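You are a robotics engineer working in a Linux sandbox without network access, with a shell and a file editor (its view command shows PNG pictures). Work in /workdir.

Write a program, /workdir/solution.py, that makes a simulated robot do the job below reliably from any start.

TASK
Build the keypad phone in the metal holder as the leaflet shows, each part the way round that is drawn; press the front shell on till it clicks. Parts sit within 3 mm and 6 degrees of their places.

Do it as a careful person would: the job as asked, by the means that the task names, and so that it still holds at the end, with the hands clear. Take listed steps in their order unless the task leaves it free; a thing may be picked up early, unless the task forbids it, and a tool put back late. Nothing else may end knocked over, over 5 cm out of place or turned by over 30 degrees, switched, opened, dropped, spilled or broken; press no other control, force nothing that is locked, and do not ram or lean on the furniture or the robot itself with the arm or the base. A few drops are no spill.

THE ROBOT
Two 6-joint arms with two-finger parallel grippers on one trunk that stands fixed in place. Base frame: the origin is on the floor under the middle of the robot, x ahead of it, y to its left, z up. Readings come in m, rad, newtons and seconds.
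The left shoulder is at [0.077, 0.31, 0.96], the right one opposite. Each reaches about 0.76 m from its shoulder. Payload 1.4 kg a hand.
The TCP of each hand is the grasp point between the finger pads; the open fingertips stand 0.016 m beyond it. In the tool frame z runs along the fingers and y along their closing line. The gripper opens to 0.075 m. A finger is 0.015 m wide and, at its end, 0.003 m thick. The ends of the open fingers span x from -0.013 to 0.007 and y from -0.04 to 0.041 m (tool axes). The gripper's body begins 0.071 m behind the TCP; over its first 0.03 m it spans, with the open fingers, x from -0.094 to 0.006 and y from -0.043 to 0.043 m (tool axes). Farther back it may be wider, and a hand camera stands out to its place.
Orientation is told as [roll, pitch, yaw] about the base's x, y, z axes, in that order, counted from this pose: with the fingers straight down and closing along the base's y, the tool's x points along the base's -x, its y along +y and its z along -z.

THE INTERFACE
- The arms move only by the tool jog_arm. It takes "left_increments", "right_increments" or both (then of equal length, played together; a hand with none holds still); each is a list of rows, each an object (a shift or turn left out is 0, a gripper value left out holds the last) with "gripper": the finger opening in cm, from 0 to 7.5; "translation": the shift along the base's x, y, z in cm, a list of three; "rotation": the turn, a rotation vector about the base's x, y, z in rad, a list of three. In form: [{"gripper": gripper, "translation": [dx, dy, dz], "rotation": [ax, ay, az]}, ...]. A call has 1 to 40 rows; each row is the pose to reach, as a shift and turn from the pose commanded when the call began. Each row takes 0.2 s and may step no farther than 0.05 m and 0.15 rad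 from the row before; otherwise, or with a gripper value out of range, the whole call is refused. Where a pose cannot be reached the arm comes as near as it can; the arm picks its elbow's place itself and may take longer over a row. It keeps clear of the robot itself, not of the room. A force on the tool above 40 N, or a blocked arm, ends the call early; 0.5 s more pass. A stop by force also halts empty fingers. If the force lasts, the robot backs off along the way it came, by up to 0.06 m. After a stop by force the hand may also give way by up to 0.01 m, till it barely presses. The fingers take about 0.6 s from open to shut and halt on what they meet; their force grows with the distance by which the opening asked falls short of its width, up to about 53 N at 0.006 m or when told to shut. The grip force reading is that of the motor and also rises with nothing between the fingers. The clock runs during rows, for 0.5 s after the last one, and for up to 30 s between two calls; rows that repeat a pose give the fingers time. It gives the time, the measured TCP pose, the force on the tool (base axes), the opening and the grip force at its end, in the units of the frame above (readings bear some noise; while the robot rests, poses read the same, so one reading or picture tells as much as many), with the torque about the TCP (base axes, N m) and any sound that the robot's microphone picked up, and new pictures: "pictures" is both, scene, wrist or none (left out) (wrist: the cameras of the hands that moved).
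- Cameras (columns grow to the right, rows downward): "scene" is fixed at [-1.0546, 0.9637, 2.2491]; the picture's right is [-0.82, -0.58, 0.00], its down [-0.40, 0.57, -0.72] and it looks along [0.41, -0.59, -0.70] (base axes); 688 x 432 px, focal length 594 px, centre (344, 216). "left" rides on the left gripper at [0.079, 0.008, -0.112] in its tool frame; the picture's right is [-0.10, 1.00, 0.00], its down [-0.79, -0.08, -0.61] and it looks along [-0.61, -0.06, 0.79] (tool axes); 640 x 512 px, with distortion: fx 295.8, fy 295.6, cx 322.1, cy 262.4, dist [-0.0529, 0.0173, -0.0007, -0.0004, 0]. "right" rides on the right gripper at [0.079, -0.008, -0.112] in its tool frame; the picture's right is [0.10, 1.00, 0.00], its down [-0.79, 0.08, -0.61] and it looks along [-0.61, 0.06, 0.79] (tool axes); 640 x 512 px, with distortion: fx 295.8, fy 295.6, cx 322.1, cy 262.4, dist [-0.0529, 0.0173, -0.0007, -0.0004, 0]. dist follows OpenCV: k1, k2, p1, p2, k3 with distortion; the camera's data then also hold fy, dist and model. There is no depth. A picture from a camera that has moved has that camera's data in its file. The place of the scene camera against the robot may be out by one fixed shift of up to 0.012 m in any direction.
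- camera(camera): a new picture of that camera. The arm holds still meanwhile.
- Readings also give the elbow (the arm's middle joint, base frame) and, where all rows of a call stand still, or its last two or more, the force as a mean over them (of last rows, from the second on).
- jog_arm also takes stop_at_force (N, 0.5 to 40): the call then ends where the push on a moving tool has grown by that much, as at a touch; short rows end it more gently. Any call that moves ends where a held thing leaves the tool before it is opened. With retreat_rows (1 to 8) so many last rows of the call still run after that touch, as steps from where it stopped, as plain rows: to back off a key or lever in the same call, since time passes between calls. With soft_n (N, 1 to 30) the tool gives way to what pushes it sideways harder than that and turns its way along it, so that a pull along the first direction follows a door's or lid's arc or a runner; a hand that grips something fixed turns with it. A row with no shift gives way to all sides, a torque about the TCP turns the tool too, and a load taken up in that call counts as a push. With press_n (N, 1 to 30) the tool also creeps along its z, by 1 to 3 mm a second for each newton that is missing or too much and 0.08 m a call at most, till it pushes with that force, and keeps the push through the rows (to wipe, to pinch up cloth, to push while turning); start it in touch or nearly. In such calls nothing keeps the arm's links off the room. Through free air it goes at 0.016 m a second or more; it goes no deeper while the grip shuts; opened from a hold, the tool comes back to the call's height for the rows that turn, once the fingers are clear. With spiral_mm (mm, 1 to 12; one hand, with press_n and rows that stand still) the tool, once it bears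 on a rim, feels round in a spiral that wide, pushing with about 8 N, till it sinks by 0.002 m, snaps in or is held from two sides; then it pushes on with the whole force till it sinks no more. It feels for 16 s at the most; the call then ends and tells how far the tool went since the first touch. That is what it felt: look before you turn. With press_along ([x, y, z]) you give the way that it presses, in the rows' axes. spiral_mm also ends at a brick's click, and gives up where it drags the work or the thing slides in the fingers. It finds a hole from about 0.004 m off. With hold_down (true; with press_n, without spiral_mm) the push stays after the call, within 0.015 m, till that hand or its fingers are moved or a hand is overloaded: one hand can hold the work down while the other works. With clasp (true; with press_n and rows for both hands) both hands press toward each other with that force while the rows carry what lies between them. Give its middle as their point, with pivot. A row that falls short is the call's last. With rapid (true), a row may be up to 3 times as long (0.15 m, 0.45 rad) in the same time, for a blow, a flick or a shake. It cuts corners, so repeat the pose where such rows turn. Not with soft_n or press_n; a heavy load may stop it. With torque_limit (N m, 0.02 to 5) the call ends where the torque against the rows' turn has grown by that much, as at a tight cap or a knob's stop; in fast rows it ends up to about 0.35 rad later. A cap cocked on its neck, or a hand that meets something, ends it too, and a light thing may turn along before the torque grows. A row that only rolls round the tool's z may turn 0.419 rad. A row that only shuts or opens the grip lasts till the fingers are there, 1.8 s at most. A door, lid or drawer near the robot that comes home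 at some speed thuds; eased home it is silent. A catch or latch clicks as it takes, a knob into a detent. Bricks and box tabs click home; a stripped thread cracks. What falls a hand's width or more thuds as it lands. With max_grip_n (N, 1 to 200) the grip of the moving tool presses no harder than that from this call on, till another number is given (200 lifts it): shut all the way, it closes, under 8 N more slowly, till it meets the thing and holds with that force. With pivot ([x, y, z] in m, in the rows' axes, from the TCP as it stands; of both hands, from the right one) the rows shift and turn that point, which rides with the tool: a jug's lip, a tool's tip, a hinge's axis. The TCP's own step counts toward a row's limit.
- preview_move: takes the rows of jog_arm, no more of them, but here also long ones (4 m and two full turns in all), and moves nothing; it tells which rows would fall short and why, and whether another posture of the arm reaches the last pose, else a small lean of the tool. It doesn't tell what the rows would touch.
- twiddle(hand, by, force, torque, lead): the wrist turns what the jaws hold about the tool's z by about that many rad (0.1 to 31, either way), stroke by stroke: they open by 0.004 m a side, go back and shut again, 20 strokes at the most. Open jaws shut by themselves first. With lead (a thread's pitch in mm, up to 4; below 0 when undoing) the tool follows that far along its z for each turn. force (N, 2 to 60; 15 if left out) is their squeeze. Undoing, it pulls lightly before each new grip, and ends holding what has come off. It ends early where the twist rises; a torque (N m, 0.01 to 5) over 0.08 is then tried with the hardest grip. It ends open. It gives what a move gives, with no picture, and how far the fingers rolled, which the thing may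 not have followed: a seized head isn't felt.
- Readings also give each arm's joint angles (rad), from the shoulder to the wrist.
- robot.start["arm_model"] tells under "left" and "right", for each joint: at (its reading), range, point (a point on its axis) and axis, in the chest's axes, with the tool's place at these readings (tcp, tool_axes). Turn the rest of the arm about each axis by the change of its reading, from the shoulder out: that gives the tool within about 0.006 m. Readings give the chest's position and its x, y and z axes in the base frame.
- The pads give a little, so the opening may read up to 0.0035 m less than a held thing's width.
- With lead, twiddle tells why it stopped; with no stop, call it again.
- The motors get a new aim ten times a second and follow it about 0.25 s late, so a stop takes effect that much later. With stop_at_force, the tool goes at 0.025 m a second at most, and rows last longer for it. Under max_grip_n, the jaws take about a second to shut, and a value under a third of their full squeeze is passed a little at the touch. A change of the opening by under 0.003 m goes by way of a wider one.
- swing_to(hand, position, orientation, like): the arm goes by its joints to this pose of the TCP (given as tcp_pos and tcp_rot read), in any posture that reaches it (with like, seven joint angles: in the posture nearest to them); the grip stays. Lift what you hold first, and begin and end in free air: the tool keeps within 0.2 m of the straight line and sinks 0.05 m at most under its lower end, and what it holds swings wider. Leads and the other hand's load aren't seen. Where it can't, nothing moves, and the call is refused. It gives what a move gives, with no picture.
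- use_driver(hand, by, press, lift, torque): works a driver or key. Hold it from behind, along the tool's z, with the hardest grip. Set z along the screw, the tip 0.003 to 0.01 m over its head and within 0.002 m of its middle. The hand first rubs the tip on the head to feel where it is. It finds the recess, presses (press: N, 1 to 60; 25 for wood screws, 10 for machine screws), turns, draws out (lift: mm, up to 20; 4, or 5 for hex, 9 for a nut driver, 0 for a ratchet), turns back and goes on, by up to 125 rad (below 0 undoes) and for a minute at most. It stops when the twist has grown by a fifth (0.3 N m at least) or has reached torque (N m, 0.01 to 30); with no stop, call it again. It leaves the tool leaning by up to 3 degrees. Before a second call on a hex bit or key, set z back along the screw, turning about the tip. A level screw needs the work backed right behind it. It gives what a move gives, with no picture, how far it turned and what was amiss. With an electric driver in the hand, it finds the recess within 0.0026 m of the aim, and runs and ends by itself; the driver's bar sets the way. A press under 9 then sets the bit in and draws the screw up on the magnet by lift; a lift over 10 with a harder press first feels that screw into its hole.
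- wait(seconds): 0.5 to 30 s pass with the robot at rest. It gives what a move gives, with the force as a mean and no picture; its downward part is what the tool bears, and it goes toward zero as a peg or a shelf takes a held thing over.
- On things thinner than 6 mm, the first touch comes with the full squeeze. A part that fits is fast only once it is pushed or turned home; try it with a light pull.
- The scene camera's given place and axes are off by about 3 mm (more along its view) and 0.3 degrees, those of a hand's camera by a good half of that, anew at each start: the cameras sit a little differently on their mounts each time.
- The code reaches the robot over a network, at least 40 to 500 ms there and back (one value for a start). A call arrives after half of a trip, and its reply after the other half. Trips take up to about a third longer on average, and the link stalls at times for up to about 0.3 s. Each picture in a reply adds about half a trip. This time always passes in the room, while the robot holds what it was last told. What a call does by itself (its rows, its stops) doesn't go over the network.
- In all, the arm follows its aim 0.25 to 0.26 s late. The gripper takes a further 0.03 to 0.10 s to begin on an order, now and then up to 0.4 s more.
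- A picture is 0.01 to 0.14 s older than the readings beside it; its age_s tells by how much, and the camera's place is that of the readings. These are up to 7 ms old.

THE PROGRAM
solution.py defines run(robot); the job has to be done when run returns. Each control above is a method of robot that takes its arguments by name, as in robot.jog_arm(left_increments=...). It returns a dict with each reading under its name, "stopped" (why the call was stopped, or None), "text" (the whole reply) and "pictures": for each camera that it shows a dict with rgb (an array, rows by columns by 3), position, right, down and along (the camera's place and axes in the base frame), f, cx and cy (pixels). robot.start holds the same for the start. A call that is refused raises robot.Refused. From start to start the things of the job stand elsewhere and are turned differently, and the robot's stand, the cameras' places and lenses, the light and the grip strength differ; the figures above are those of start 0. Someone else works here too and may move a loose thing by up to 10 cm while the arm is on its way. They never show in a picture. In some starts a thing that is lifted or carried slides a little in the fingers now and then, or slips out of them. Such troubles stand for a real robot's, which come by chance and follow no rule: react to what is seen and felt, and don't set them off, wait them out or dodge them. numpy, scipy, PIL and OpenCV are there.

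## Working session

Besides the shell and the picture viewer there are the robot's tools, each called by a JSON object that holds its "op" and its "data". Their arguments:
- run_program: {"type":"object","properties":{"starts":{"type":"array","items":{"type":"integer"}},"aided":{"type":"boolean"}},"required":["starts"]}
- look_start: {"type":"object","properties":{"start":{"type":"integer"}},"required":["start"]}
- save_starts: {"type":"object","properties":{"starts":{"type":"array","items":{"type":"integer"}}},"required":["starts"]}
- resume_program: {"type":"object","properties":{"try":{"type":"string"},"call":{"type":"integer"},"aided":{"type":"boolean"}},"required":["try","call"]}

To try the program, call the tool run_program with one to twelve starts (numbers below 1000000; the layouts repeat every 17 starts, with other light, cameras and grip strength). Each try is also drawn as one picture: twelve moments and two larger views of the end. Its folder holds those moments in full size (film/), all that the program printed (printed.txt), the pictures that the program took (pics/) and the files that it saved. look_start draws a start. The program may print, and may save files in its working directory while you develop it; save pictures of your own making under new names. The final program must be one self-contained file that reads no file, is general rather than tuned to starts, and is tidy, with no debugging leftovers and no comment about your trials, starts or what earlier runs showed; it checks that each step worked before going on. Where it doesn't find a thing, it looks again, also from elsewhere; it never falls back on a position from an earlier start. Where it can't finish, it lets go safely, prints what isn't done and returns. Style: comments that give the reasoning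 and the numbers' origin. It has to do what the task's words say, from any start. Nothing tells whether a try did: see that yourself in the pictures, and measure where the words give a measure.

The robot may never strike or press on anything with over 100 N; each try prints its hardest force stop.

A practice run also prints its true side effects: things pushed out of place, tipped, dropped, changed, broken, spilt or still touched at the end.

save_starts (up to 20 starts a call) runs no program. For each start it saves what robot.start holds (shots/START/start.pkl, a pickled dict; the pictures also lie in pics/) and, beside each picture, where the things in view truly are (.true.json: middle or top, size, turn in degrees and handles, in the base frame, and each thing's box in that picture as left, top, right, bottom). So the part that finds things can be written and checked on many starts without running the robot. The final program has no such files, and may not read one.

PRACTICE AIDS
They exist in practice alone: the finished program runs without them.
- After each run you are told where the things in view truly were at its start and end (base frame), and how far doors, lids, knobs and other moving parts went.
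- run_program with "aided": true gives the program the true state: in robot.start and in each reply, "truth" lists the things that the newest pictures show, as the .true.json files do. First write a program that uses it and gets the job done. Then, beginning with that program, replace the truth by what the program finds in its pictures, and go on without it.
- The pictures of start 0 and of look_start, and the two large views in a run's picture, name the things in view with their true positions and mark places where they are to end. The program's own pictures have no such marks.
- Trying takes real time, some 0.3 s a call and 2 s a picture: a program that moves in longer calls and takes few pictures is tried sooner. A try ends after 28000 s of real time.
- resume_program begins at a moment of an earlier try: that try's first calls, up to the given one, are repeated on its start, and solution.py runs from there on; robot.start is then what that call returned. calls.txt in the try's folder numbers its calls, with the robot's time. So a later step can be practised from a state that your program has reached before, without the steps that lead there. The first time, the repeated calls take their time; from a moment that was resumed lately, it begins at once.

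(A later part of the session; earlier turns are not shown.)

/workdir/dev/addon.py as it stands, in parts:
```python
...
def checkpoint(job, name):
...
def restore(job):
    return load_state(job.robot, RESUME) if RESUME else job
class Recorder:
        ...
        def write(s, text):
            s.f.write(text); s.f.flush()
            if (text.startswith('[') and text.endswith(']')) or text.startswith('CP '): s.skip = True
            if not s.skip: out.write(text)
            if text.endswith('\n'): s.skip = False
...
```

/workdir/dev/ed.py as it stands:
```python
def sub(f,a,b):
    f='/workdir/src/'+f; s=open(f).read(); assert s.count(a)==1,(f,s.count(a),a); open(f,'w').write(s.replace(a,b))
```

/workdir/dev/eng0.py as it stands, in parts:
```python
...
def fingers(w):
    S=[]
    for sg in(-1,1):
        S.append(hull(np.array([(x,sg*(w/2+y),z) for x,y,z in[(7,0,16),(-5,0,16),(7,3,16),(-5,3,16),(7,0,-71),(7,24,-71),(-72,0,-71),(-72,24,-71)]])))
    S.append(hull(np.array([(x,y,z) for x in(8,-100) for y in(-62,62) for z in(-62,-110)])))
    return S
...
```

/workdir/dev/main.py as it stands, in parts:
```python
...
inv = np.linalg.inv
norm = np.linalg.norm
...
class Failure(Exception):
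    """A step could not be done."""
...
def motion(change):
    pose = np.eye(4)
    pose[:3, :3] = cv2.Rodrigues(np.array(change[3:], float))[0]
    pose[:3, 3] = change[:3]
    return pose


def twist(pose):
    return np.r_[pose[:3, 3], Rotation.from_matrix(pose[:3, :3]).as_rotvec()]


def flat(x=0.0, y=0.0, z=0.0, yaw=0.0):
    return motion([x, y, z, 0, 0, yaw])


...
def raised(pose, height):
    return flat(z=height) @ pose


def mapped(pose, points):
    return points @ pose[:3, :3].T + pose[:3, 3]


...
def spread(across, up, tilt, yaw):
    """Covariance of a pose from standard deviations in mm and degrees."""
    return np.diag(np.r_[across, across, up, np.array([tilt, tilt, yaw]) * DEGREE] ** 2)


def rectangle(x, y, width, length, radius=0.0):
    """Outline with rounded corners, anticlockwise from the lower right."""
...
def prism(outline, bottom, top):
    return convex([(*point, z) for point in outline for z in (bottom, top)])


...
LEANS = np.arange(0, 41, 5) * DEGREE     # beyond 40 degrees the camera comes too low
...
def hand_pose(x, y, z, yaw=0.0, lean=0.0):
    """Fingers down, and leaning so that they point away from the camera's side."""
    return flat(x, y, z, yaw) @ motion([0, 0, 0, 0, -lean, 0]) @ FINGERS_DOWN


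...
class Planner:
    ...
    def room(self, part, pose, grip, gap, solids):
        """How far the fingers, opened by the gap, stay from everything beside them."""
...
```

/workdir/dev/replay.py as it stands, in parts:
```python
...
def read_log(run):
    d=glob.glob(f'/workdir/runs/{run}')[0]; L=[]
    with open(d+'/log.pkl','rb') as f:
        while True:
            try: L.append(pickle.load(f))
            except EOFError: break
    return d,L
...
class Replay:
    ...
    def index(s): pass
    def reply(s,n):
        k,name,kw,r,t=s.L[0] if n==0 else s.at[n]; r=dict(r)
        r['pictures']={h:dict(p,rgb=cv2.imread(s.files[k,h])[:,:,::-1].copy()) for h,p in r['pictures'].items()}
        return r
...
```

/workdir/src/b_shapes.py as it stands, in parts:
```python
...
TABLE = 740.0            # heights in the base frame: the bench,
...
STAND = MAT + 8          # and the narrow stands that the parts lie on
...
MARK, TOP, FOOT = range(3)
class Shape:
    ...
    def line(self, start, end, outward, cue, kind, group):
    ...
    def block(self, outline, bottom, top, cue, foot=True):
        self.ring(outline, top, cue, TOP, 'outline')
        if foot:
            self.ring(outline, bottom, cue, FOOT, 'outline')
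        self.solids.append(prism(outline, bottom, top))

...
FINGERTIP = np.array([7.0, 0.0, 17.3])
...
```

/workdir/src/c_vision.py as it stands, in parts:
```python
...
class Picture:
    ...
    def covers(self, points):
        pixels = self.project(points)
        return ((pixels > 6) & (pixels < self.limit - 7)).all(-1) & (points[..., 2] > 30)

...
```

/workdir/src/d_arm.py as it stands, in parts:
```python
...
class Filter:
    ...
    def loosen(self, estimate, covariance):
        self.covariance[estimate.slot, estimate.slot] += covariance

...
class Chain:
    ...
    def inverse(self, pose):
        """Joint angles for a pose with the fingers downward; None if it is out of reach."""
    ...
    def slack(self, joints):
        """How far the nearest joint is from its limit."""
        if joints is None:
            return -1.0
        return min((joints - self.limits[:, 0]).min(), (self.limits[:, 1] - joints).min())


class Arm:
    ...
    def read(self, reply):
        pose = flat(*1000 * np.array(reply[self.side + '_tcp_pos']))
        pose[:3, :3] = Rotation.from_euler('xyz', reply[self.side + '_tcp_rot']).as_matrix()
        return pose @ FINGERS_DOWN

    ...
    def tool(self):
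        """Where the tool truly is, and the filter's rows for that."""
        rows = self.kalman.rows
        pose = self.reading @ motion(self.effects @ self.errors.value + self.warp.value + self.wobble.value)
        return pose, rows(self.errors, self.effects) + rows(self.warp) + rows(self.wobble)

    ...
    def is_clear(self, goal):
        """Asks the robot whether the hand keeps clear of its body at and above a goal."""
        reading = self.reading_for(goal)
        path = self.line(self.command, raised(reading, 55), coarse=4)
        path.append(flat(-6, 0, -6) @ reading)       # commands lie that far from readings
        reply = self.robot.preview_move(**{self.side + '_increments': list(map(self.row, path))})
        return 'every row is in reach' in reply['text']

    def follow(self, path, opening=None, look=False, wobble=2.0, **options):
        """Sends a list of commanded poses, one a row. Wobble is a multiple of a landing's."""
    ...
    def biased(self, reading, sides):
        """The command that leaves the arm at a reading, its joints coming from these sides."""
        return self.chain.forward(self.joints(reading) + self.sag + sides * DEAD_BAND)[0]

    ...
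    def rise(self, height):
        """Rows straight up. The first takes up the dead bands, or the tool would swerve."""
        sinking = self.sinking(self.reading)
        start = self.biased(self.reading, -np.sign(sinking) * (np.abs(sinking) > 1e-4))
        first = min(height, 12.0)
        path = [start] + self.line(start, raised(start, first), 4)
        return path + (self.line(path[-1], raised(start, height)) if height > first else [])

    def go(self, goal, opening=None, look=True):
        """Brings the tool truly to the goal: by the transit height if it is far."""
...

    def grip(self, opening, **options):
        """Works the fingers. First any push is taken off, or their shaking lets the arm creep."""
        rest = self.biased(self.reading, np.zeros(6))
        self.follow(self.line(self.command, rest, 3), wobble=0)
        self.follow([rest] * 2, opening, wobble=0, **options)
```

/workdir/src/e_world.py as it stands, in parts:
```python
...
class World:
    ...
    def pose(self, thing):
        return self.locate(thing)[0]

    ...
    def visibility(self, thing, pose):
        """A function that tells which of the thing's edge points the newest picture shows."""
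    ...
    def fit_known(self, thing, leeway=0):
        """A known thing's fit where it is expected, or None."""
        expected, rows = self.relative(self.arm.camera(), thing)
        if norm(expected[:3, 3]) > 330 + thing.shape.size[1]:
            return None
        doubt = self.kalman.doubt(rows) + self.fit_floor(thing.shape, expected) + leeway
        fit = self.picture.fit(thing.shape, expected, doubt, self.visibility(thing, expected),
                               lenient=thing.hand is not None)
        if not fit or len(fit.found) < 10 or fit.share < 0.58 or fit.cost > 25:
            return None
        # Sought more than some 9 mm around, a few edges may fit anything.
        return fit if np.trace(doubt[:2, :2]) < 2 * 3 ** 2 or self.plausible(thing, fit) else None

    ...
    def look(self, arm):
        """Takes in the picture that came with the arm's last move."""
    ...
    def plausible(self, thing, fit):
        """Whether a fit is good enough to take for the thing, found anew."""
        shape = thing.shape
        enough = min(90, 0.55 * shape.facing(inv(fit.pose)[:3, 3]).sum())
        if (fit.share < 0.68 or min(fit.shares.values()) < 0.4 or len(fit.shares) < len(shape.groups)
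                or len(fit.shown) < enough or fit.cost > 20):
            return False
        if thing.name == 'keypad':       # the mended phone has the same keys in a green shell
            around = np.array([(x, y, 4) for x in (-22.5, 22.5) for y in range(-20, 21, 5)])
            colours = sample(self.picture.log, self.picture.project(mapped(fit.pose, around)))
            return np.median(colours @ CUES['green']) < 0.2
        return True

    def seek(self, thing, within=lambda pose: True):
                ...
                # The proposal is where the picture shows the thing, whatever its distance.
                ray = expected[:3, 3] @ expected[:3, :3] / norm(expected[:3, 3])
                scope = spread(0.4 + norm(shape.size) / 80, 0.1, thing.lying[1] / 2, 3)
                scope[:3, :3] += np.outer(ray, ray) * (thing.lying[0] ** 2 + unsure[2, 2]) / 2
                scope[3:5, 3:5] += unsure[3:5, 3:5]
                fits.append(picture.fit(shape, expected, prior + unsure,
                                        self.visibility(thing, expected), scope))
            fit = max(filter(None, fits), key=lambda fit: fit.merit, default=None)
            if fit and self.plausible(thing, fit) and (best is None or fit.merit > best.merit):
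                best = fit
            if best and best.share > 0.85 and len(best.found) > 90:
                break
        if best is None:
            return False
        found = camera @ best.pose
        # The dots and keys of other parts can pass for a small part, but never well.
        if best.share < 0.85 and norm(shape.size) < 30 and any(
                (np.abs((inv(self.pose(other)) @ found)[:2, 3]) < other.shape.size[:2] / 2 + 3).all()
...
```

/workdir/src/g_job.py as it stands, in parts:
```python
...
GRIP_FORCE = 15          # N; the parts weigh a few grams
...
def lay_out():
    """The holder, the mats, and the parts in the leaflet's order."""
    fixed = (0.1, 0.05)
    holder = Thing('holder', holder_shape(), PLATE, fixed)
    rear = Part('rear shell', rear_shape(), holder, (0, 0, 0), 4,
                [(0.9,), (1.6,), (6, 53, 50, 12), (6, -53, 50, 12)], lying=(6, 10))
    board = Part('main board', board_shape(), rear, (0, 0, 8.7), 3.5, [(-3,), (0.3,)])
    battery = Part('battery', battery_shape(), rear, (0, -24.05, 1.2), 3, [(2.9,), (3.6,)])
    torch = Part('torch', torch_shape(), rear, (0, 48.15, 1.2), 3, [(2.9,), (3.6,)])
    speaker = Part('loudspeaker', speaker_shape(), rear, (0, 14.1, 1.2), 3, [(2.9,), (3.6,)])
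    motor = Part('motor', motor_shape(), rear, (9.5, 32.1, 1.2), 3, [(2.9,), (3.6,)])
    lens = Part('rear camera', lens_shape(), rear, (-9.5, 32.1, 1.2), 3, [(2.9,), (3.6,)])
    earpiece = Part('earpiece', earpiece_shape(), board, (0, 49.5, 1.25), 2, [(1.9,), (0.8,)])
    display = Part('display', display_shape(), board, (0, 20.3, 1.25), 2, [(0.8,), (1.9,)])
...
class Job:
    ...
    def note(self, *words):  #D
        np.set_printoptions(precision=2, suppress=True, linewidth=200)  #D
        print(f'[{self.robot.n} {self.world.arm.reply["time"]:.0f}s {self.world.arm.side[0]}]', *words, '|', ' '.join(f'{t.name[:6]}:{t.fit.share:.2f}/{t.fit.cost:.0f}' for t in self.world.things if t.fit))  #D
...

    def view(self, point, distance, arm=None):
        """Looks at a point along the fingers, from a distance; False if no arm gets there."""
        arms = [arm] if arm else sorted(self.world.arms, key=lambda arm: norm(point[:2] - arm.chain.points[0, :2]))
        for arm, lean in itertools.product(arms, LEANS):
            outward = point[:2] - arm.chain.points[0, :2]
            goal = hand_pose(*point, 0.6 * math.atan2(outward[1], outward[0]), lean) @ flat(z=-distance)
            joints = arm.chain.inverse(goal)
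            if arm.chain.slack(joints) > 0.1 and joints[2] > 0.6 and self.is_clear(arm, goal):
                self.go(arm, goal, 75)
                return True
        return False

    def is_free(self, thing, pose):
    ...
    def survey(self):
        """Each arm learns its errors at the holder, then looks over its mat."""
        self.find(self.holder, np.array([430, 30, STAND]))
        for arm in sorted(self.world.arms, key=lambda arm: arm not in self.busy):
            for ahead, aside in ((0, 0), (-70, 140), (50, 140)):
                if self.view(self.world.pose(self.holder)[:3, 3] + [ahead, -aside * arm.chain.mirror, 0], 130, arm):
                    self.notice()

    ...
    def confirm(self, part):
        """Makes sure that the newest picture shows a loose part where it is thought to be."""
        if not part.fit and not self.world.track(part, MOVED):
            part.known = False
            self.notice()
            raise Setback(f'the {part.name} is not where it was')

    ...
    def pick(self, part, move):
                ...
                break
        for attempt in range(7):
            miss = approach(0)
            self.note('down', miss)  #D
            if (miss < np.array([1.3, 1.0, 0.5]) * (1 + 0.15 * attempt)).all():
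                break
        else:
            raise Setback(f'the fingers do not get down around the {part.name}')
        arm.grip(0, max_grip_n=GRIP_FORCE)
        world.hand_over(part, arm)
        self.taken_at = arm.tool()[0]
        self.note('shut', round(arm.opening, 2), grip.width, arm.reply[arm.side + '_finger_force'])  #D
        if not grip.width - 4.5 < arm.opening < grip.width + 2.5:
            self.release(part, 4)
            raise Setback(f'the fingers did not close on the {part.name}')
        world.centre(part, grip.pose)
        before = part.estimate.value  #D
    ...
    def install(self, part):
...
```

```bash
cd /workdir; cat dev/mk.sh dev/addon.py dev/main.py dev/dbg.py dev/ed.py dev/nt.sh dev/ov.py dev/replay.py; ls runs/014_start46 | head -30; ls shots | head -30
```

```text
#!/bin/bash
# main.py: the clean program; solution.py: the same with debug lines and the recorder
# mk.sh [final | RUN PART [extra.py]]
cd /workdir; cat src/*.py dev/addon.py > dev/dbg.py; cat src/*.py | grep -v '#D$' > dev/main.py
if [ "$1" = final ]; then cp dev/main.py solution.py
elif [ -n "$1" ]; then f=$(ls /workdir/runs/$1*/cp_$2.pkl); sed "s#^RESUME = None#RESUME = '$f'#" dev/dbg.py > solution.py; grep "^CP $(echo $2 | tr _ ' ')" $(dirname $f)/notes.txt; [ -n "$3" ] && cat $3 >> solution.py
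else cp dev/dbg.py solution.py; fi
python -c "import ast;ast.parse(open('solution.py').read());ast.parse(open('dev/main.py').read())"


# ---- development only ----
import pickle, sys, time, traceback, glob, os
RESUME = None
LIMIT = 1
def checkpoint(job, name):
    w = job.world
    if not isinstance(job.robot, Recorder): return
    start = dict(job.robot.start); start['pictures'] = {h: {a: b for a, b in p.items() if a != 'rgb'} for h, p in start['pictures'].items()}
    state = dict(start=start, n=job.robot.n, cov=w.kalman.covariance, values=[e.value for e in w.kalman.estimates], busy=[a.side for a in job.busy], arm=w.arm.side,
                 things={t.name: (t.known, getattr(t, 'installed', False)) for t in w.things},
                 arms=[{k: getattr(a, k) for k in ('reading', 'opening', 'command', 'sag', 'effects', 'landings')} for a in w.arms], time=w.arm.reply['time'])
    pickle.dump(state, open(f'cp_{name.replace(" ", "_")}.pkl', 'wb'))
    print(f'CP {name} call {job.robot.n}')
def load_state(robot, file):
    s = pickle.load(open(file, 'rb')); now = robot.start; robot.start = s['start']; job = Job(robot); w = job.world
    w.kalman.covariance = s['cov']
    for e, v in zip(w.kalman.estimates, s['values']): e.value = v
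    for t in w.things: t.known, t.installed = s['things'][t.name]
    for a, d in zip(w.arms, s['arms']): a.__dict__.update(d); a.reply = dict(a.reply, time=s['time'])
    job.busy = [a for a in w.arms if a.side in s['busy']]; w.arm = [a for a in w.arms if a.side == s['arm']][0]; robot.n = s['n']
    if 'time' in now: print('resumed', now['time'], s['time'], (w.arm.read(now) - w.arm.reading)[:3, 3].round(2))
    return job
def restore(job):
    return load_state(job.robot, RESUME) if RESUME else job
class Recorder:
    def __init__(s, robot):
        s.robot = robot; s.start = robot.start; s.Refused = robot.Refused; s.n = 0; s.f = open('log.pkl', 'wb'); s.dump('start', {}, robot.start)
    def dump(s, name, k, r):
        r = dict(r); r['pictures'] = {h: {a: b for a, b in p.items() if a != 'rgb'} for h, p in r.get('pictures', {}).items()}
        pickle.dump((s.n, name, k, r, time.time()), s.f); s.f.flush()
    def __getattr__(s, name):
        def call(**k):
            r = getattr(s.robot, name)(**k); s.n += 1; s.dump(name, k, r); return r
        return call
_run = run
def run(robot):
    t = time.time(); out = sys.stdout
    if RESUME:
        try: robot.start['arm_model']
        except KeyError: pass
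    class Tee:
        def __init__(s): s.f = open('notes.txt', 'w'); s.skip = False
        def write(s, text):
            s.f.write(text); s.f.flush()
            if (text.startswith('[') and text.endswith(']')) or text.startswith('CP '): s.skip = True
            if not s.skip: out.write(text)
            if text.endswith('\n'): s.skip = False
        def flush(s): pass
    sys.stdout = Tee()
    try: _run(Recorder(robot))
    except Exception: print(traceback.format_exc()[-700:])
    finally: sys.stdout = out
    print('real seconds', round(time.time() - t))
"""Assemble the keypad phone in its holder.

The arms are read to a few millimetres and degrees, but the pockets leave 0.3 mm
of play and about 1 mm of chamfer. So every part is steered by sight: edge models
of all things are fitted to the hand cameras' pictures, one Kalman filter holds
the things' poses together with the arms' errors, and each approach is repeated
until the picture shows that it is right. Lengths are in mm, angles in rad.
"""
import functools
import itertools
import math

import cv2
import numpy as np
from scipy.spatial import ConvexHull
from scipy.spatial.transform import Rotation

inv = np.linalg.inv
norm = np.linalg.norm
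DEGREE = math.pi / 180


class Failure(Exception):
    """A step could not be done."""


# --------------------------------------------------------------------------
# Poses are 4 x 4 matrices. A small change of one is a twist (shift, turn) in
# its own axes.
# --------------------------------------------------------------------------

def motion(change):
    pose = np.eye(4)
    pose[:3, :3] = cv2.Rodrigues(np.array(change[3:], float))[0]
    pose[:3, 3] = change[:3]
    return pose


def twist(pose):
    return np.r_[pose[:3, 3], Rotation.from_matrix(pose[:3, :3]).as_rotvec()]


def flat(x=0.0, y=0.0, z=0.0, yaw=0.0):
    return motion([x, y, z, 0, 0, yaw])


def yaw_of(pose):
    return math.atan2(pose[1, 0], pose[0, 0])


def tilt_of(pose):
    return math.acos(min(1.0, pose[2, 2]))


def levelled(pose):
    return flat(*pose[:3, 3], yaw_of(pose))


def raised(pose, height):
    return flat(z=height) @ pose


def mapped(pose, points):
    return points @ pose[:3, :3].T + pose[:3, 3]


def adjoint(pose):
    """Takes twists from the axes of the pose into the axes it is given in."""
    turn = pose[:3, :3]
    return np.block([[turn, np.cross(pose[:3, 3], turn.T).T], [np.zeros((3, 3)), turn]])


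def spread(across, up, tilt, yaw):
    """Covariance of a pose from standard deviations in mm and degrees."""
    return np.diag(np.r_[across, across, up, np.array([tilt, tilt, yaw]) * DEGREE] ** 2)


def rectangle(x, y, width, length, radius=0.0):
    """Outline with rounded corners, anticlockwise from the lower right."""
    points = []
    for k, (sx, sy) in enumerate(((1, -1), (1, 1), (-1, 1), (-1, -1))):
        for angle in (np.linspace(0, 90, 5 if radius else 1) + 90 * (k - 1)) * DEGREE:
            points.append((x + sx * (width / 2 - radius) + radius * math.cos(angle),
                           y + sy * (length / 2 - radius) + radius * math.sin(angle)))
    return np.array(points)


def circle(x, y, radius, sides):
    """Polygon whose sides touch the circle."""
    angles = np.arange(sides) * 2 * math.pi / sides
    return [x, y] + radius / math.cos(math.pi / sides) * np.c_[np.cos(angles), np.sin(angles)]


def convex(points):
    """A convex solid, as rows (normal, offset) that are negative inside."""
    return np.unique(ConvexHull(points).equations.round(6), axis=0)


def prism(outline, bottom, top):
    return convex([(*point, z) for point in outline for z in (bottom, top)])


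def hidden(solids, eye, points, margin):
    """Which points lie behind one of the solids, grown by the margin."""
    result = np.zeros(len(points), bool)
    for solid in solids:
        closing = (points - eye) @ solid[:, :3].T
        closing[closing == 0] = 1e-9
        crossing = (margin - solid[:, 3] - solid[:, :3] @ eye) / closing
        enters = np.where(closing < 0, crossing, 0).max(1)
        leaves = np.where(closing > 0, crossing, 1).min(1)
        result |= enters < np.minimum(leaves, 1)
    return result


# --------------------------------------------------------------------------
# The things. Sizes were measured in close pictures from many sides. Each has
# its origin in the middle of its underside, with y toward the phone's top.
# --------------------------------------------------------------------------

TABLE = 740.0            # heights in the base frame: the bench,
MAT = TABLE + 4          # the grey mats on it,
PLATE = TABLE + 10       # the holder's plate
STAND = MAT + 8          # and the narrow stands that the parts lie on

# An edge is known by the mix of log(R, G, B) that is greater on its inner side.
# Logarithms make this independent of brightness and colour cast.
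CUES = {
    'red': (1, -1, 0), 'green': (-1, 1, 0), 'blue': (-1, 0, 1), 'yellow': (.5, .5, -1),
    'light': (.33, .33, .33), 'dark': (-.33, -.33, -.33), 'metal': (-1, -.5, 1.5),
    'mat': (-1, -.6, .8), 'lit red': (2, 0, 0), 'shaded red': (-2, 0, 0),
}
# Where a side wall faces the camera its foot is the edge that shows; where it
# faces away, its top. Printed marks show from everywhere.
MARK, TOP, FOOT = range(3)


class Shape:
    """Points along a thing's edges, and the solids that it fills."""

    def __init__(self, width, length, height, turns=1, pitch=2.0):
        self.size = np.array([width, length, height])
        self.turns = turns       # how many ways round it looks the same
        self.pitch = pitch
        self.rows, self.groups, self.solids, self.screens = [], [], [], []

    def line(self, start, end, outward, cue, kind, group):
        start, way = np.array(start, float), np.subtract(end, start)
        length = norm(way)
        if group not in self.groups:
            self.groups.append(group)
        count = max(1, round((length - 1) / self.pitch))
        inset = min(0.7, length / 2)         # corners are blurred
        for along in inset + (length - 2 * inset) * (np.arange(count) + 0.5) / count:
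            self.rows.append(np.r_[start + way * along / length, way / length, outward,
                                   CUES[cue], kind, self.groups.index(group)])

    def ring(self, outline, z, cue, kind, group, hole=False, skip=None):
        for k, (a, b) in enumerate(zip(outline, np.roll(outline, -1, 0))):
            if k != skip:
                outward = np.array([b[1] - a[1], a[0] - b[0], 0]) / norm(b - a)
                self.line((*a, z), (*b, z), -outward if hole else outward, cue, kind, group)

    def block(self, outline, bottom, top, cue, foot=True):
        self.ring(outline, top, cue, TOP, 'outline')
        if foot:
            self.ring(outline, bottom, cue, FOOT, 'outline')
        self.solids.append(prism(outline, bottom, top))

    def finish(self):
        rows = np.array(self.rows)
        self.points, self.tangents, self.outward, self.cues = np.split(rows[:, :12], 4, axis=1)
        self.kind, self.group = rows[:, 12:].T.astype(int)
        self.corners = np.c_[rectangle(0, 0, *self.size[:2]), np.zeros(4)]
        return self

    def facing(self, eye):
        """Which edge points the thing itself lets an eye see."""
        rays = eye - self.points
        front = (rays * self.outward).sum(1) > 0
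        shown = (self.kind == MARK) | (front == (self.kind == FOOT))
        steep = rays[:, 2] > 0.2 * norm(rays, axis=1)
        return shown & steep & ~hidden(self.screens, eye, self.points, -0.25)


QUADRANTS = list(itertools.product((-1, 1), repeat=2))


def holder_shape():
    shape = Shape(86, 158, 4)        # its origin lies in the top of the plate
    shape.block(rectangle(0, 0, 85.9, 158.1, 5), -10, 0, 'metal', foot=False)
    shape.ring(rectangle(0, -73.15, 52, 6), 0, 'yellow', MARK, 'strip')
    for sx, sy in QUADRANTS:
        shape.ring(circle(sx * 37.05, sy * 73.1, 3.5, 12), 0.3, 'dark', MARK, 'screws')
        shape.solids.append(prism(rectangle(sx * 28, sy * 56, 3, 14), 0, 4))
        shape.solids.append(prism(rectangle(sx * 18, sy * 63, 19, 3), 0, 4))
    return shape.finish()


def mat_shape(length, stands):
    """A mat with its stands (x, y, width, length); its y points away from the robot."""
    shape = Shape(170, length, 4, turns=2, pitch=6.0)
    shape.block(rectangle(0, 0, 170, length, 6), 0, 3.75, 'mat', foot=False)
    shape.solids += [prism(rectangle(*stand), 3.75, STAND - TABLE) for stand in stands]
    return shape.finish()


def rear_shape():
    shape = Shape(52, 122, 3.5)      # height of the rim; the corner posts stand higher
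    for s in (-1, 1):
        for z, kind, side, end in ((3.5, TOP, 46, 13), (0, FOOT, 56, 21)):
            shape.line((s * 26.15, -side, z), (s * 26.15, side, z), (s, 0, 0), 'red', kind, 'outline')
            shape.line((-end, s * 61.1, z), (end, s * 61.1, z), (0, s, 0), 'red', kind, 'outline')
        shape.line((s * 22.6, -46, 3.5), (s * 22.6, 46, 3.5), (-s, 0, 0), 'lit red', MARK, 'rim')
        shape.line((-13, s * 57.75, 3.5), (13, s * 57.75, 3.5), (0, -s, 0), 'lit red', MARK, 'rim')
    for pocket in ((0, 14.1, 24.6, 13.6), (-9.5, 32.1, 12.6, 12.6), (9.5, 32.1, 12.6, 12.6),
                   (0, 48.15, 16.6, 8.6)):
        shape.ring(rectangle(*pocket), 1.2, 'shaded red', FOOT, 'pockets', hole=True)
    shape.screens = [prism(rectangle(sx * 20, sy * 54, 10, 13), 3.5, 12) for sx, sy in QUADRANTS]
    shape.solids = shape.screens + [prism(rectangle(0, 0, 52, 122), 0, 3.7)]
    return shape.finish()


def front_shape():
    shape = Shape(52, 122, 12.8)
    shape.block(rectangle(0, 0, 51.9, 121.9, 4), 0, 12.8, 'red')
    shape.ring(rectangle(0, 22.15, 31.9, 34.8), 12.8, 'red', TOP, 'screen window', hole=True)
    shape.ring(rectangle(0, -29.1, 34.3, 44.2), 12.8, 'red', TOP, 'key window', hole=True)
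    shape.ring(rectangle(0, 49.45, 12.1, 1.9), 12.8, 'red', MARK, 'slot', hole=True)
    return shape.finish()


def board_shape():
    shape = Shape(40.7, 110.6, 1.25)
    for z, kind in ((1.25, TOP), (0, FOOT)):     # the stretches that are free of guides
        for s in (-1, 1):
            for a, b in ((-42, -17), (8, 31)):
                shape.line((s * 20.35, a, z), (s * 20.35, b, z), (s, 0, 0), 'green', kind, 'outline')
            shape.line((s * 11, 55.3, z), (s * 19, 55.3, z), (0, 1, 0), 'green', kind, 'outline')
        shape.line((-7, -55.3, z), (7, -55.3, z), (0, -1, 0), 'green', kind, 'outline')
    shape.ring(rectangle(0, 21.1, 26.2, 30.25), 1.25, 'green', MARK, 'shield', hole=True)
    for column, row in itertools.product((-1, 0, 1), range(6)):
        shape.ring(circle(10.9 * column, -9.36 - 7.51 * row, 2.2, 6), 1.25, 'red', MARK, 'dots')
    shape.solids = [prism(rectangle(0, 0, 40.7, 110.6), 0, 1.25),
                    prism(rectangle(0, 49.5, 16, 9), 1.25, 2.8)]
    return shape.finish()


def battery_shape():
    shape = Shape(36, 52, 6.7)
    shape.ring(rectangle(0, -2.7, 36.15, 47), 6.7, 'blue', TOP, 'outline', skip=1)
    shape.ring(rectangle(0, 0, 36.15, 52.4), 0, 'blue', FOOT, 'outline')
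    shape.line((-18, 20.8, 6.7), (18, 20.8, 6.7), (0, 1, 0), 'blue', MARK, 'strip')
    shape.ring(rectangle(0, 23.5, 36.15, 5.4), 6.7, 'light', MARK, 'strip', skip=3)
    for x in (4.03, 9.06, 14.09):
        shape.ring(rectangle(x, 23.6, 3.2, 3.5), 6.7, 'yellow', MARK, 'strip')
    shape.solids = [prism(rectangle(0, 0, 36, 52), 0, 6.7)]
    return shape.finish()


def display_shape():
    shape = Shape(34.7, 43, 4.5)
    shape.block(rectangle(0, 0, 34.7, 43), 0, 4.5, 'light', foot=False)
    shape.ring(rectangle(0, 2.45, 32, 35.5), 4.5, 'dark', MARK, 'screen')
    shape.ring(rectangle(0, -19.13, 22.1, 4.75), 4.5, 'yellow', MARK, 'flex')
    return shape.finish()


def keypad_shape():
    shape = Shape(36, 46, 4.2)       # height of the base; the keys stand on it
    shape.block(rectangle(0, 0, 36.05, 46.15, 2), 0, 4.2, 'light', foot=False)
    for column, row in itertools.product((-1, 0, 1), range(4)):
        shape.ring(rectangle(10.93 * column, 7.52 * row - 18, 9.95, 6.4), 7.2, 'light', TOP, 'keys')
< truncated lines 337-3032 >
...before = part.estimate.value  #D
        arm.follow(arm.rise(22), look=True)
        self.look(arm)
        self.confirm_held(part)
        self.note('lifted', round(arm.opening, 2), twist(inv(grip.pose) @ inv(part.estimate.value)), twist(inv(before) @ part.estimate.value))  #D

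    def offsets(self, part, move):
        """Where the corners of the part's underside are, from their places."""
        corners = part.shape.corners
        return mapped(inv(self.world.pose(move.base) @ move.place) @ self.world.pose(part), corners) - corners

    def put(self, part, move):
        arm, world = move.arm, self.world

        def miss():
            """How far the worst corner is aside, and how high the part is."""
            self.confirm_held(part)
            offsets = self.offsets(part, move)
            return norm(offsets[:, :2], axis=1).max(), offsets[:, 2].mean()

        def approach(height):
            self.go(arm, raised(world.pose(move.base) @ move.place @ inv(part.estimate.value), height))
            return miss()

        def is_down(limit):
            world.kalman.loosen(move.base.estimate, spread(0.08, 0.01, 0.01, 0.05))     # it has play too
            self.look(arm)
            aside, height = miss()
            self.note('sunk', self.offsets(part, move).mean(0), np.array(miss()), arm.reply[arm.side + '_ft_force'])  #D
            return height < limit and aside < (1.0 if move.seating else 3)

        hover = (part.entry if move.seating else 0) + 1.5
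        approach(hover + 16)
        approach(hover + 4)
        for attempt in range(12):
            aside, height = approach(hover)
            self.note('hover', self.offsets(part, move).mean(0), np.array(miss()), np.sqrt(np.diag(world.kalman.doubt(world.relative(world.locate(move.base), part)[1]))[:3]))  #D
            if aside > (0.6 + 0.06 * attempt if move.seating else 2):
                continue
            arm.sink(height + (PUSH if move.seating else 1.5))
            if is_down(1.0):
                break
            offset = world.pose(move.base)[:3, :3] @ move.place[:3, :3] @ self.offsets(part, move).mean(0)
            if norm(offset[:2]) < 1.8:
                arm.rub(-np.r_[offset[:2], 2])
                # Below the chamfer, what holds it up is the fingertips: it will drop the rest.
                if is_down(max(1.0, part.entry - 1.3)):
                    break
        else:
            raise Setback(f'the {part.name} does not go into its place')
        self.release(part, move.gaps[1])

    def release(self, part, gap):
        """Opens the fingers by a gap and draws them straight up."""
        arm = part.hand
        self.world.hand_over(part, None)
        arm.grip(arm.opening + 0.5 + 2 * gap)        # the pads had given by 0.5 mm
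        self.world.kalman.loosen(part.estimate, spread(0.5, 0.6, 2, 1.5))
        arm.follow(arm.rise(25), look=True)
        self.look(arm)

    def check_seat(self, part, move):
        """Looks at a part that was put in from a second side: one view cannot tell high from near."""
        world = self.world
        self.view(world.pose(part)[:3, 3], 45, move.arm)
        self.confirm(part)
        offsets = self.offsets(part, move)
        self.note('SEAT', part.name, offsets.mean(0), norm(offsets[:, :2], axis=1).max().round(2), offsets[:, 2])  #D
        if norm(offsets[:, :2], axis=1).max() > 1.6 or offsets[:, 2].max() > 1.8:
            raise Setback(f'the {part.name} is not down in its seat')
        # From here on it is a landmark for its base, within the pocket's play.
        size = norm(part.shape.size[:2])
        world.kalman.loosen(part.estimate, spread(0.1, 0.2, 20 / size, 10 / size))
        world.kalman.update(lambda: world.relative(world.locate(move.base), part), move.place,
                            inv(spread(0.3, 0.2, 15 / size, 40 / size)), np.zeros(6))
        part.installed = True

    def recover(self, part):
        """After a setback: what is still held goes back where it was taken, and the hand goes up."""
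        arm = part.hand or self.world.arm
        if part.hand and arm.opening > 0.5 * min(part.shape.size[:2]):
            for height in (15, 5, 1):
                self.go(arm, raised(self.taken_at, height))
        if part.hand:
            self.release(part, 2.5)
        else:
            arm.follow(arm.rise(25), look=True)
            self.look(arm)

    def install(self, part):
        for _ in range(10):
            try:
                mat, home = part.home
                self.find(part, self.world.pose(part)[:3, 3] if part.estimate.value[2, 3] else
                          (self.world.pose(mat) @ home)[:3, 3])
                if part.name == 'motor' and mat.known:       # it is round, but laid out square to its mat
                    self.world.turn(part, yaw_of(inv(self.world.pose(part)) @ self.world.pose(mat)))
                move = self.planner.plan(part, self.lying(part))
                if move is None:
                    part.known = False
                    raise Setback(f'no grip on the {part.name} takes it to its seat')
                self.note('PLAN', part.name, move.arm.side, 'lean', round(move.grip.lean / DEGREE), 'tip', move.grip.tip, 'width', move.grip.width, 'gaps', move.gaps, 'to', move.base.name, round(yaw_of(move.place) / DEGREE), 'yaw', round(move.arm.chain.heading(self.lying(part) @ move.grip.pose)[1] / DEGREE), 'cost', round(move.cost, 1))  #D
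                move.grip.cost += 0.7        # should this fail, other grips get their turn
                self.pick(part, move)
                self.put(part, move)
                if move.seating:
                    return self.check_seat(part, move)
            except (Setback, Stopped) as setback:
                print(f'Trying again: {setback}.')
                self.setbacks = getattr(self, 'setbacks', 0) + 1  #D
                if self.setbacks > LIMIT: raise Failure('too many setbacks')  #D
                self.recover(part)
        raise Failure(f'the {part.name} could not be fitted')


def run(robot):
    job = Job(robot)
    job = restore(job)  #D
    if not job.holder.known:  #D
        job.survey()  #D
    for part in job.parts:
        if part.installed: continue  #D
        checkpoint(job, part.name)  #D
        job.install(part)
    checkpoint(job, 'press')  #D
    for arm in list(job.busy):
        job.park(arm)


# ---- development only ----
import pickle, sys, time, traceback, glob, os
RESUME = None
LIMIT = 1
def checkpoint(job, name):
    w = job.world
    if not isinstance(job.robot, Recorder): return
    start = dict(job.robot.start); start['pictures'] = {h: {a: b for a, b in p.items() if a != 'rgb'} for h, p in start['pictures'].items()}
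    state = dict(start=start, n=job.robot.n, cov=w.kalman.covariance, values=[e.value for e in w.kalman.estimates], busy=[a.side for a in job.busy], arm=w.arm.side,
                 things={t.name: (t.known, getattr(t, 'installed', False)) for t in w.things},
                 arms=[{k: getattr(a, k) for k in ('reading', 'opening', 'command', 'sag', 'effects', 'landings')} for a in w.arms], time=w.arm.reply['time'])
    pickle.dump(state, open(f'cp_{name.replace(" ", "_")}.pkl', 'wb'))
    print(f'CP {name} call {job.robot.n}')
def load_state(robot, file):
    s = pickle.load(open(file, 'rb')); now = robot.start; robot.start = s['start']; job = Job(robot); w = job.world
    w.kalman.covariance = s['cov']
    for e, v in zip(w.kalman.estimates, s['values']): e.value = v
    for t in w.things: t.known, t.installed = s['things'][t.name]
    for a, d in zip(w.arms, s['arms']): a.__dict__.update(d); a.reply = dict(a.reply, time=s['time'])
    job.busy = [a for a in w.arms if a.side in s['busy']]; w.arm = [a for a in w.arms if a.side == s['arm']][0]; robot.n = s['n']
    if 'time' in now: print('resumed', now['time'], s['time'], (w.arm.read(now) - w.arm.reading)[:3, 3].round(2))
    return job
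def restore(job):
    return load_state(job.robot, RESUME) if RESUME else job
class Recorder:
    def __init__(s, robot):
        s.robot = robot; s.start = robot.start; s.Refused = robot.Refused; s.n = 0; s.f = open('log.pkl', 'wb'); s.dump('start', {}, robot.start)
    def dump(s, name, k, r):
        r = dict(r); r['pictures'] = {h: {a: b for a, b in p.items() if a != 'rgb'} for h, p in r.get('pictures', {}).items()}
        pickle.dump((s.n, name, k, r, time.time()), s.f); s.f.flush()
    def __getattr__(s, name):
        def call(**k):
            r = getattr(s.robot, name)(**k); s.n += 1; s.dump(name, k, r); return r
        return call
_run = run
def run(robot):
    t = time.time(); out = sys.stdout
    if RESUME:
        try: robot.start['arm_model']
        except KeyError: pass
    class Tee:
        def __init__(s): s.f = open('notes.txt', 'w'); s.skip = False
        def write(s, text):
            s.f.write(text); s.f.flush()
            if (text.startswith('[') and text.endswith(']')) or text.startswith('CP '): s.skip = True
            if not s.skip: out.write(text)
            if text.endswith('\n'): s.skip = False
        def flush(s): pass
    sys.stdout = Tee()
    try: _run(Recorder(robot))
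    except Exception: print(traceback.format_exc()[-700:])
    finally: sys.stdout = out
    print('real seconds', round(time.time() - t))
def sub(f,a,b):
    f='/workdir/src/'+f; s=open(f).read(); assert s.count(a)==1,(f,s.count(a),a); open(f,'w').write(s.replace(a,b))
#!/bin/bash
# nt.sh RUN from to [go]: notes between call numbers
f=$(ls /workdir/runs/$1*/notes.txt)
awk -v a=$2 -v b=$3 -v g=$4 '/^\[/{n=substr($1,2)+0} n>=a && n<=b && (g || ($4!="go" && $4!="found"))' $f | sed 's/np.float64//g' | { if [ -z "$4" ]; then sed 's/|.*//'; else cat; fi; } | cut -c1-${W:-190}
"""ov.py RUN [cp] n1,n2,.. [thing] [scale]: replays with the current code and tiles overlays at those calls"""
import sys,io,contextlib,re,os; from replay import *; import dbg; from dbg import *
def replay(run,hook,upto=10**9,cp=None,quiet=True):
    r=Replay(run); src=open(r.d+'/solution.py').read(); m=re.search(r"^RESUME = '(.*)'",src,re.M); job=None
    if m or cp:
        f=f'{r.d}/cp_{cp}.pkl' if cp else m.group(1); r.start={} if m else r.start
        job=load_state(r,f)
    else: job=Job(r)
    r.index()
    o=Job.look
    def look(s,arm):
        o(s,arm); hook(s,r.n)
        if r.n>=upto: raise End('done')
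    Job.look=look; dbg.LIMIT=99
    def is_clear(s,goal):
        return r.preview()
    try:
        with contextlib.redirect_stdout(io.StringIO() if quiet else sys.stdout):
            dbg.restore=lambda j:job; dbg._run(r) if job else None
    except (End,Failure) as e: print(e)
    finally: Job.look=o
    return job
def crop(job,thing,scale,half=None):
    w=job.world; im=overlay(w,scale)
    if not thing: return im
    t=[t for t in w.things if t.name.startswith(thing)][0]
    p=mapped(inv(w.arm.camera()[0])@w.pose(t),np.zeros((1,3))); c=w.picture.project(p)[0]*scale; h=half or 240
    im=np.pad(im,((h,h),(h,h),(0,0))); x,y=np.clip(c,0,np.array(im.shape[1::-1])-2*h).astype(int); return im[y:y+2*h,x:x+2*h].copy()
if __name__=='__main__':
    a=sys.argv[1:]; run=a.pop(0); cp=None if a[0][0].isdigit() else a.pop(0); ns=list(map(int,a[0].split(','))); thing=a[1] if len(a)>1 else ''; scale=int(a[2]) if len(a)>2 else (4 if thing else 1); ims=[]
    def hook(job,n):
        if n in ns:
            im=crop(job,thing,scale); cv2.putText(im,str(n),(5,20),0,.7,(255,255,255),2); ims.append(im)
    replay(run,hook,max(ns),cp,quiet=not os.environ.get('V'))
    save('/tmp/a.png',tile(ims,3 if len(ims)!=4 else 2))
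import pickle, glob, json, sys, time, cv2, numpy as np
sys.path.insert(0,'/workdir/dev')
np.set_printoptions(precision=2,suppress=True,linewidth=190)
def read_log(run):
    d=glob.glob(f'/workdir/runs/{run}')[0]; L=[]
    with open(d+'/log.pkl','rb') as f:
        while True:
            try: L.append(pickle.load(f))
            except EOFError: break
    return d,L
class End(BaseException): pass
class Replay:
    class Refused(Exception): pass
    def __init__(s,run):
        s.d,s.L=read_log(run); s.n=0; s.files={}
        for h in('left','right','scene'):
            F=sorted(glob.glob(f'{s.d}/pics/*_{h}.png'),key=lambda f:int(f.split('/')[-1].split('_')[0]))
            for l,f in zip([l for l in s.L if h in l[3]['pictures']],F): s.files[l[0],h]=f
        s.at={l[0]:l for l in s.L}; s.start=s.reply(0)
    def index(s): pass
    def reply(s,n):
        k,name,kw,r,t=s.L[0] if n==0 else s.at[n]; r=dict(r)
        r['pictures']={h:dict(p,rgb=cv2.imread(s.files[k,h])[:,:,::-1].copy()) for h,p in r['pictures'].items()}
        return r
    def __getattr__(s,name):
        if name.startswith('_'): raise AttributeError(name)
        def call(**k):
            s.n+=1
            if name=='preview_move' and s.n in s.at and s.at[s.n][1]!=name:
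                s.n-=1; return {'text':'every row is in reach'}
            while name!='preview_move' and s.n in s.at and s.at[s.n][1]=='preview_move': s.n+=1
            if s.n not in s.at: raise End('log ends')
            kk=s.at[s.n][2]
            if s.at[s.n][1]!=name or set(kk)!=set(k): raise End(f'diverged at {s.n}: {set(kk)} vs {set(k)}')
            return s.reply(s.n)
        return call
NAMES={'rear shell':'rear shell','small battery':'battery','loudspeaker':'loudspeaker','rear camera':'rear camera','vibration motor':'motor','torch module':'torch','main board':'main board','display module':'display','earpiece':'earpiece','keypad':'keypad','front shell':'front shell'}
def truth(start):
    T={}
    for f in glob.glob(f'/workdir/shots/{start%17}/pics/*.true.json'):
        for t in json.load(open(f))['things']:
            if t['name'] in NAMES: T[NAMES[t['name']]]=t
    return T
def overlay(world,scale=2,things=None):
    from dbg import mapped,inv
    pic=world.picture; im=cv2.resize(pic.rgb.astype(np.uint8),None,fx=scale,fy=scale,interpolation=cv2.INTER_CUBIC)
    cam=inv(world.arm.camera()[0])
    for t in things or world.things:
        if not t.known: continue
        pose=cam@world.pose(t); shown=world.visibility(t,pose)(pose)
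        if not len(shown): continue
        for i,p in zip(shown,pic.project(mapped(pose,t.shape.points[shown]))):
            c=(255,255,0) if t.fit is None else (0,255,0) if i in t.fit.found else (255,0,255)
            u=np.round((p+.5)*scale-.5).astype(int); im[u[1],u[0]]=c
            if scale>1: im[u[1]:u[1]+2,u[0]:u[0]+2]=c
    return im
def save(f,im): cv2.imwrite(f,np.ascontiguousarray(im[:,:,::-1]))
def tile(ims,c):
    h=max(i.shape[0] for i in ims); w=max(i.shape[1] for i in ims); r=(len(ims)+c-1)//c
    M=np.zeros((h*r,w*c,3),np.uint8)
    for k,i in enumerate(ims): M[(k//c)*h:(k//c)*h+i.shape[0],(k%c)*w:(k%c)*w+i.shape[1]]=i
    return M
calls.txt
cp_battery.pkl
cp_rear_shell.pkl
cp_torch.pkl
film
film.png
log.pkl
notes.txt
pics
printed.txt
solution.py
0
1
10
11
12
13
14
15
16
2
3
4
5
6
7
8
9
```

```bash
cd /workdir; cat > /tmp/e1.py <<'EOF'
import sys; sys.path.insert(0,'/workdir/dev')
from ed import sub
sub('d_arm.py','''    def grip(self, opening, **options):
        """Works the fingers. First any push is taken off, or their shaking lets the arm creep."""
        rest = self.biased(self.reading, np.zeros(6))
''','''    def press(self, force):
        """Pushes straight down for three seconds; tells whether something clicked."""
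        self.follow([self.command] * 15, press_n=force, press_along=[0, 0, -1])
        self.command, self.landings = self.biased(self.reading, np.zeros(6)), 0
        return 'click' in self.reply['text']

    def grip(self, opening, relief=1.0, **options):
        """Works the fingers. First a share of the push is taken off, or their shaking lets the arm creep."""
        rest = self.command @ motion(relief * twist(inv(self.command) @ self.biased(self.reading, np.zeros(6))))
''')
sub('g_job.py',"arm.grip(0, max_grip_n=GRIP_FORCE)","arm.grip(0, relief=0.5, max_grip_n=GRIP_FORCE)")
sub('g_job.py',"[(0.9,), (1.6,), (6, 53","[(0.6,), (1.4,), (6, 53")
sub('b_shapes.py','''    shape.block(rectangle(0, 0, 170, length, 6), 0, 3.75, 'mat', foot=False)
    shape.solids += [prism(rectangle(*stand), 3.75, STAND - TABLE) for stand in stands]
''','''    for s in (-1, 1):
        x, y = s * 85, s * length / 2
        shape.line((x, 6 - length / 2, 3.75), (x, length / 2 - 6, 3.75), (s, 0, 0), 'mat', TOP, 'sides')
        shape.line((-79, y, 3.75), (79, y, 3.75), (0, s, 0), 'mat', TOP, 'ends')
    shape.solids = [prism(rectangle(0, 0, 170, length), 0, 3.75)]
    shape.solids += [prism(rectangle(*stand), 3.75, STAND - TABLE) for stand in stands]
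''')
sub('e_world.py','''        fit = self.picture.fit(thing.shape, expected, doubt, self.visibility(thing, expected),
                               lenient=thing.hand is not None)
        if not fit or len(fit.found) < 10 or fit.share < 0.58 or fit.cost > 25:
''','''        held = thing.hand is not None        # then it lies in the fingers' shadow
        fit = self.picture.fit(thing.shape, expected, doubt, self.visibility(thing, expected), lenient=held)
        if not fit or len(fit.found) < 10 or fit.share < (0.48 if held else 0.58) or fit.cost > 25:
''')
sub('e_world.py','''        shape = thing.shape
        enough = min(90, 0.55 * shape.facing(inv(fit.pose)[:3, 3]).sum())
        if (fit.share < 0.68 or min(fit.shares.values()) < 0.4 or len(fit.shares) < len(shape.groups)
                or len(fit.shown) < enough or fit.cost > 20):
            return False
''','''        shape = thing.shape
        facing = shape.facing(inv(fit.pose)[:3, 3])
        facing, found = (np.bincount(shape.group[which], minlength=len(shape.groups)) for which in (facing, fit.found))
        if (fit.share < 0.68 or min(fit.shares.values()) < 0.4 or (found < np.minimum(10, 0.3 * facing)).any()
                or len(fit.shown) < min(90, 0.55 * facing.sum()) or fit.cost > 20):
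            return False
''')
sub('e_world.py','''            if fit and self.plausible(thing, fit) and (best is None or fit.merit > best.merit):
''','''            # Of a part that the picture's border cuts, a corner would fit several ways round.
            whole = fit and (shape.size[0] > 80 or picture.covers(mapped(fit.pose, shape.points)).mean() > 0.85)
            if whole and self.plausible(thing, fit) and (best is None or fit.merit > best.merit):
''')
sub('g_job.py','''    def view(self, point, distance, arm=None):
        """Looks at a point along the fingers, from a distance; False if no arm gets there."""
        arms = [arm] if arm else sorted(self.world.arms, key=lambda arm: norm(point[:2] - arm.chain.points[0, :2]))
        for arm, lean in itertools.product(arms, LEANS):
            outward = point[:2] - arm.chain.points[0, :2]
            goal = hand_pose(*point, 0.6 * math.atan2(outward[1], outward[0]), lean) @ flat(z=-distance)
            joints = arm.chain.inverse(goal)
            if arm.chain.slack(joints) > 0.1 and joints[2] > 0.6 and self.is_clear(arm, goal):
                self.go(arm, goal, 75)
                return True
        return False
''','''    def reach(self, point, tip, arm=None):
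        """An arm and a pose, as upright as may be, that bring a point of the tool to a point in the room."""
        arms = [arm] if arm else sorted(self.world.arms, key=lambda arm: norm(point[:2] - arm.chain.points[0, :2]))
        for arm, lean in itertools.product(arms, LEANS):
            outward = point[:2] - arm.chain.points[0, :2]
            goal = hand_pose(*point, 0.6 * math.atan2(outward[1], outward[0]), lean) @ inv(flat(*tip))
            joints = arm.chain.inverse(goal)
            if arm.chain.slack(joints) > 0.1 and joints[2] > 0.6 and self.is_clear(arm, goal):
                return arm, goal
        return None, None

    def view(self, point, distance, arm=None):
        """Looks at a point along the fingers, from a distance; False if no arm gets there."""
        arm, goal = self.reach(point, (0, 0, distance), arm)
        if arm:
            self.go(arm, goal, 75)
        return arm is not None
''')
sub('g_job.py','''        raise Failure(f'the {part.name} could not be fitted')
''','''        raise Failure(f'the {part.name} could not be fitted')

    def snap(self, front):
        """Presses the front shell on with the shut fingertips, on the bar between its windows."""
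        world = self.world
        arm, goal = self.reach(mapped(world.pose(front), BAR), FINGERTIP)
        if arm is None:
            raise Failure('the front shell is out of reach')
        hold = inv(world.pose(front)) @ goal
        for force in (10, 18, 30, 30):
            for height in (25, 8, 3, 3, 3, 3):
                self.go(arm, raised(world.pose(front) @ hold, height), 0)
                self.confirm(front)
                miss = mapped(inv(world.pose(front)) @ arm.tool()[0], FINGERTIP) - BAR
                self.note('over', miss)  #D
                if height == 3 and norm(miss[:2]) < 2:
                    break
            clicked = arm.press(force)
            self.note('PRESS', force, clicked, arm.reply['text'][:300], arm.reply[arm.side + '_ft_force'], mapped(inv(world.pose(front)) @ arm.tool()[0], FINGERTIP) - BAR)  #D
            world.kalman.loosen(front.estimate, spread(0.3, 1.5, 1, 0.3))
            arm.follow(arm.rise(25), look=True)
            self.look(arm)
            self.note('after', twist(inv(world.pose(front.parent) @ front.seat) @ world.pose(front)))  #D
            if clicked:
                return
        raise Failure('the front shell does not click')

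    def withdraw(self):
        """Lays down what is still held and takes the hands away."""
        steps = [functools.partial(self.recover, part) for part in self.parts if part.hand]
        for step in steps + [functools.partial(self.park, arm) for arm in self.busy]:
            try:
                step()
            except (Failure, self.robot.Refused) as failure:
                print(f'While withdrawing: {failure}.')
''')
sub('g_job.py','''SLID = ''','''BAR = np.array([0, -1.0, 12.8])          # on the front shell, between its windows
SLID = ''')
s=open('/workdir/src/g_job.py').read()
s=s[:s.index('def run(robot):')]+'''def run(robot):
    job = Job(robot)
    job = restore(job)  #D
    if job.holder.known: job.survey = lambda: None  #D
    try:
        job.survey()
        for part in job.parts:
            if part.installed: continue  #D
            checkpoint(job, part.name)  #D
            job.install(part)
        checkpoint(job, 'press')  #D
        job.snap(job.parts[-1])
        print('The phone is built, and its front shell has clicked on.')
    except (Failure, robot.Refused) as failure:
        undone = [f'fitting the {part.name}' for part in job.parts if not part.installed]
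        print(f'Giving up: {failure}. Not done: {", ".join(undone + ["pressing the front shell on"])}.')
    finally:
        job.withdraw()
'''
open('/workdir/src/g_job.py','w').write(s)
EOF
python /tmp/e1.py && sed -i 's/^LIMIT = 1/LIMIT = 4/' dev/addon.py && bash dev/mk.sh; grep -l -i click runs/*/printed.txt runs/*/calls.txt; python - <<'EOF'
import sys; sys.path.insert(0,'/workdir/dev')
from replay import *
d,L=read_log('014_start46')
print(L[30][3]['text']); print([k for k in L[30][3]])
import re
for run in ['014_start46','014_start17','013_start26']:
    d,L=read_log(run)
    for l in L:
        t=l[3].get('text','')
        if re.search('sound|click|thud|heard',t): print(run,l[0],re.findall(r'.*(?:sound|click|thud|heard).*',t))
EOF
cat dev/t_survey.py | head -40
```

```text
time: 99.5
left_tcp_pos: [0.4021, 0.0727, 0.7751]
left_tcp_rot: [-0.052, -0.201, 0.091]
left_ft_force: [-0.5, 0.0, 0.9]
left_wrist_torque: [0.04, 0.05, -0.02]
left_grip_width: 0.0515
left_finger_force: 14.3
left_joint angles: [0.555, 0.705, 0.0, 1.705, 0.541, 1.649, 0.634]
left_elbow: [0.222, 0.1991, 1.1611]
right_tcp_pos: [0.2864, -0.4284, 0.9183]
right_tcp_rot: [-0.021, -0.009, 0.047]
right_ft_force: [0.2, 0.4, 0.3]
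right_wrist_torque: [0.01, 0.02, 0.0]
right_grip_width: 0.075
right_finger_force: 0.1
right_joint angles: [-0.429, 0.113, 0.0, 1.951, 1.059, 1.585, -0.475]
right_elbow: [0.105, -0.3209, 1.2219]
left joints allow a turn about the tool's z of: [2.793, -1.396]
chest position: [0.0001, 0.0, 0.9598]
chest axes: [[1.0, 0.0, 0.0], [0.0, 1.0, 0.0], [0.0, 0.0, 1.0]]
['stopped', 'text', 'time', 'left_tcp_pos', 'left_tcp_rot', 'left_ft_force', 'left_wrist_torque', 'left_grip_width', 'left_finger_force', 'left_joint angles', 'left_elbow', 'right_tcp_pos', 'right_tcp_rot', 'right_ft_force', 'right_wrist_torque', 'right_grip_width', 'right_finger_force', 'right_joint angles', 'right_elbow', "left joints allow a turn about the tool's z of", 'chest position', 'chest axes', 'pictures']
from replay import *
from main import *
import main
run=sys.argv[1]; R=Replay(run); job=Job(R); w=job.world; left,right=w.arms; ims=[]
job.park(right)
for arm in (left,right):
    for k,(x,y,lean) in enumerate(((270, 150, 0), (390, 170, 0.05), (500, 150, 0.3), (450, 20, 0.2), (330, 30, 0.0), (330, 260, 0), (480, 260, 0.25))):
        arm.go(hand_pose(x,-y*arm.chain.mirror,885,0,lean),75); t=time.time()
        w.look(arm); ok=w.calibrate(); t1=time.time()-t
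        s=' '.join(f'{t.name[:7]}:{t.fit.share:.2f}/{t.fit.cost:.0f}' for t in w.things if t.fit); new=''
        for th in [job.holder]+job.parts[:3]+job.mats+job.parts[3:]:
            within=(lambda p:p[1,3]>30) if th is job.mats[0] else (lambda p:p[1,3]<30) if th is job.mats[1] else (lambda p:True)
            if not th.known and w.seek(th,within): new+=f' {th.name[:7]}:{th.fit.share:.2f},{min(th.fit.shares.values()):.2f}/{th.fit.cost:.0f}'
        print(arm.side[0],k,ok,f'{t1:.1f} {time.time()-t:.1f}s',s,'| NEW',new)
        ims.append(overlay(w,1))
    job.park(arm)
T=truth(int(run.split('start')[1]))
for th in w.things:
    if not th.known: print(th.name,'MISSING'); continue
    p,rows=w.locate(th); t=T.get(th.name)
    print(f'{th.name:12s}',p[:3,3],round(yaw_of(p)/DEGREE,1),round(tilt_of(p)/DEGREE,1),'sd z',np.sqrt(w.kalman.doubt(rows)[2,2]).round(2),t and (t['centre'][:2],t['foot_top_z'][0],t['yaw'],t['tilt']))
save('/tmp/a.png',tile(ims[:4]+ims[7:12],3))
```

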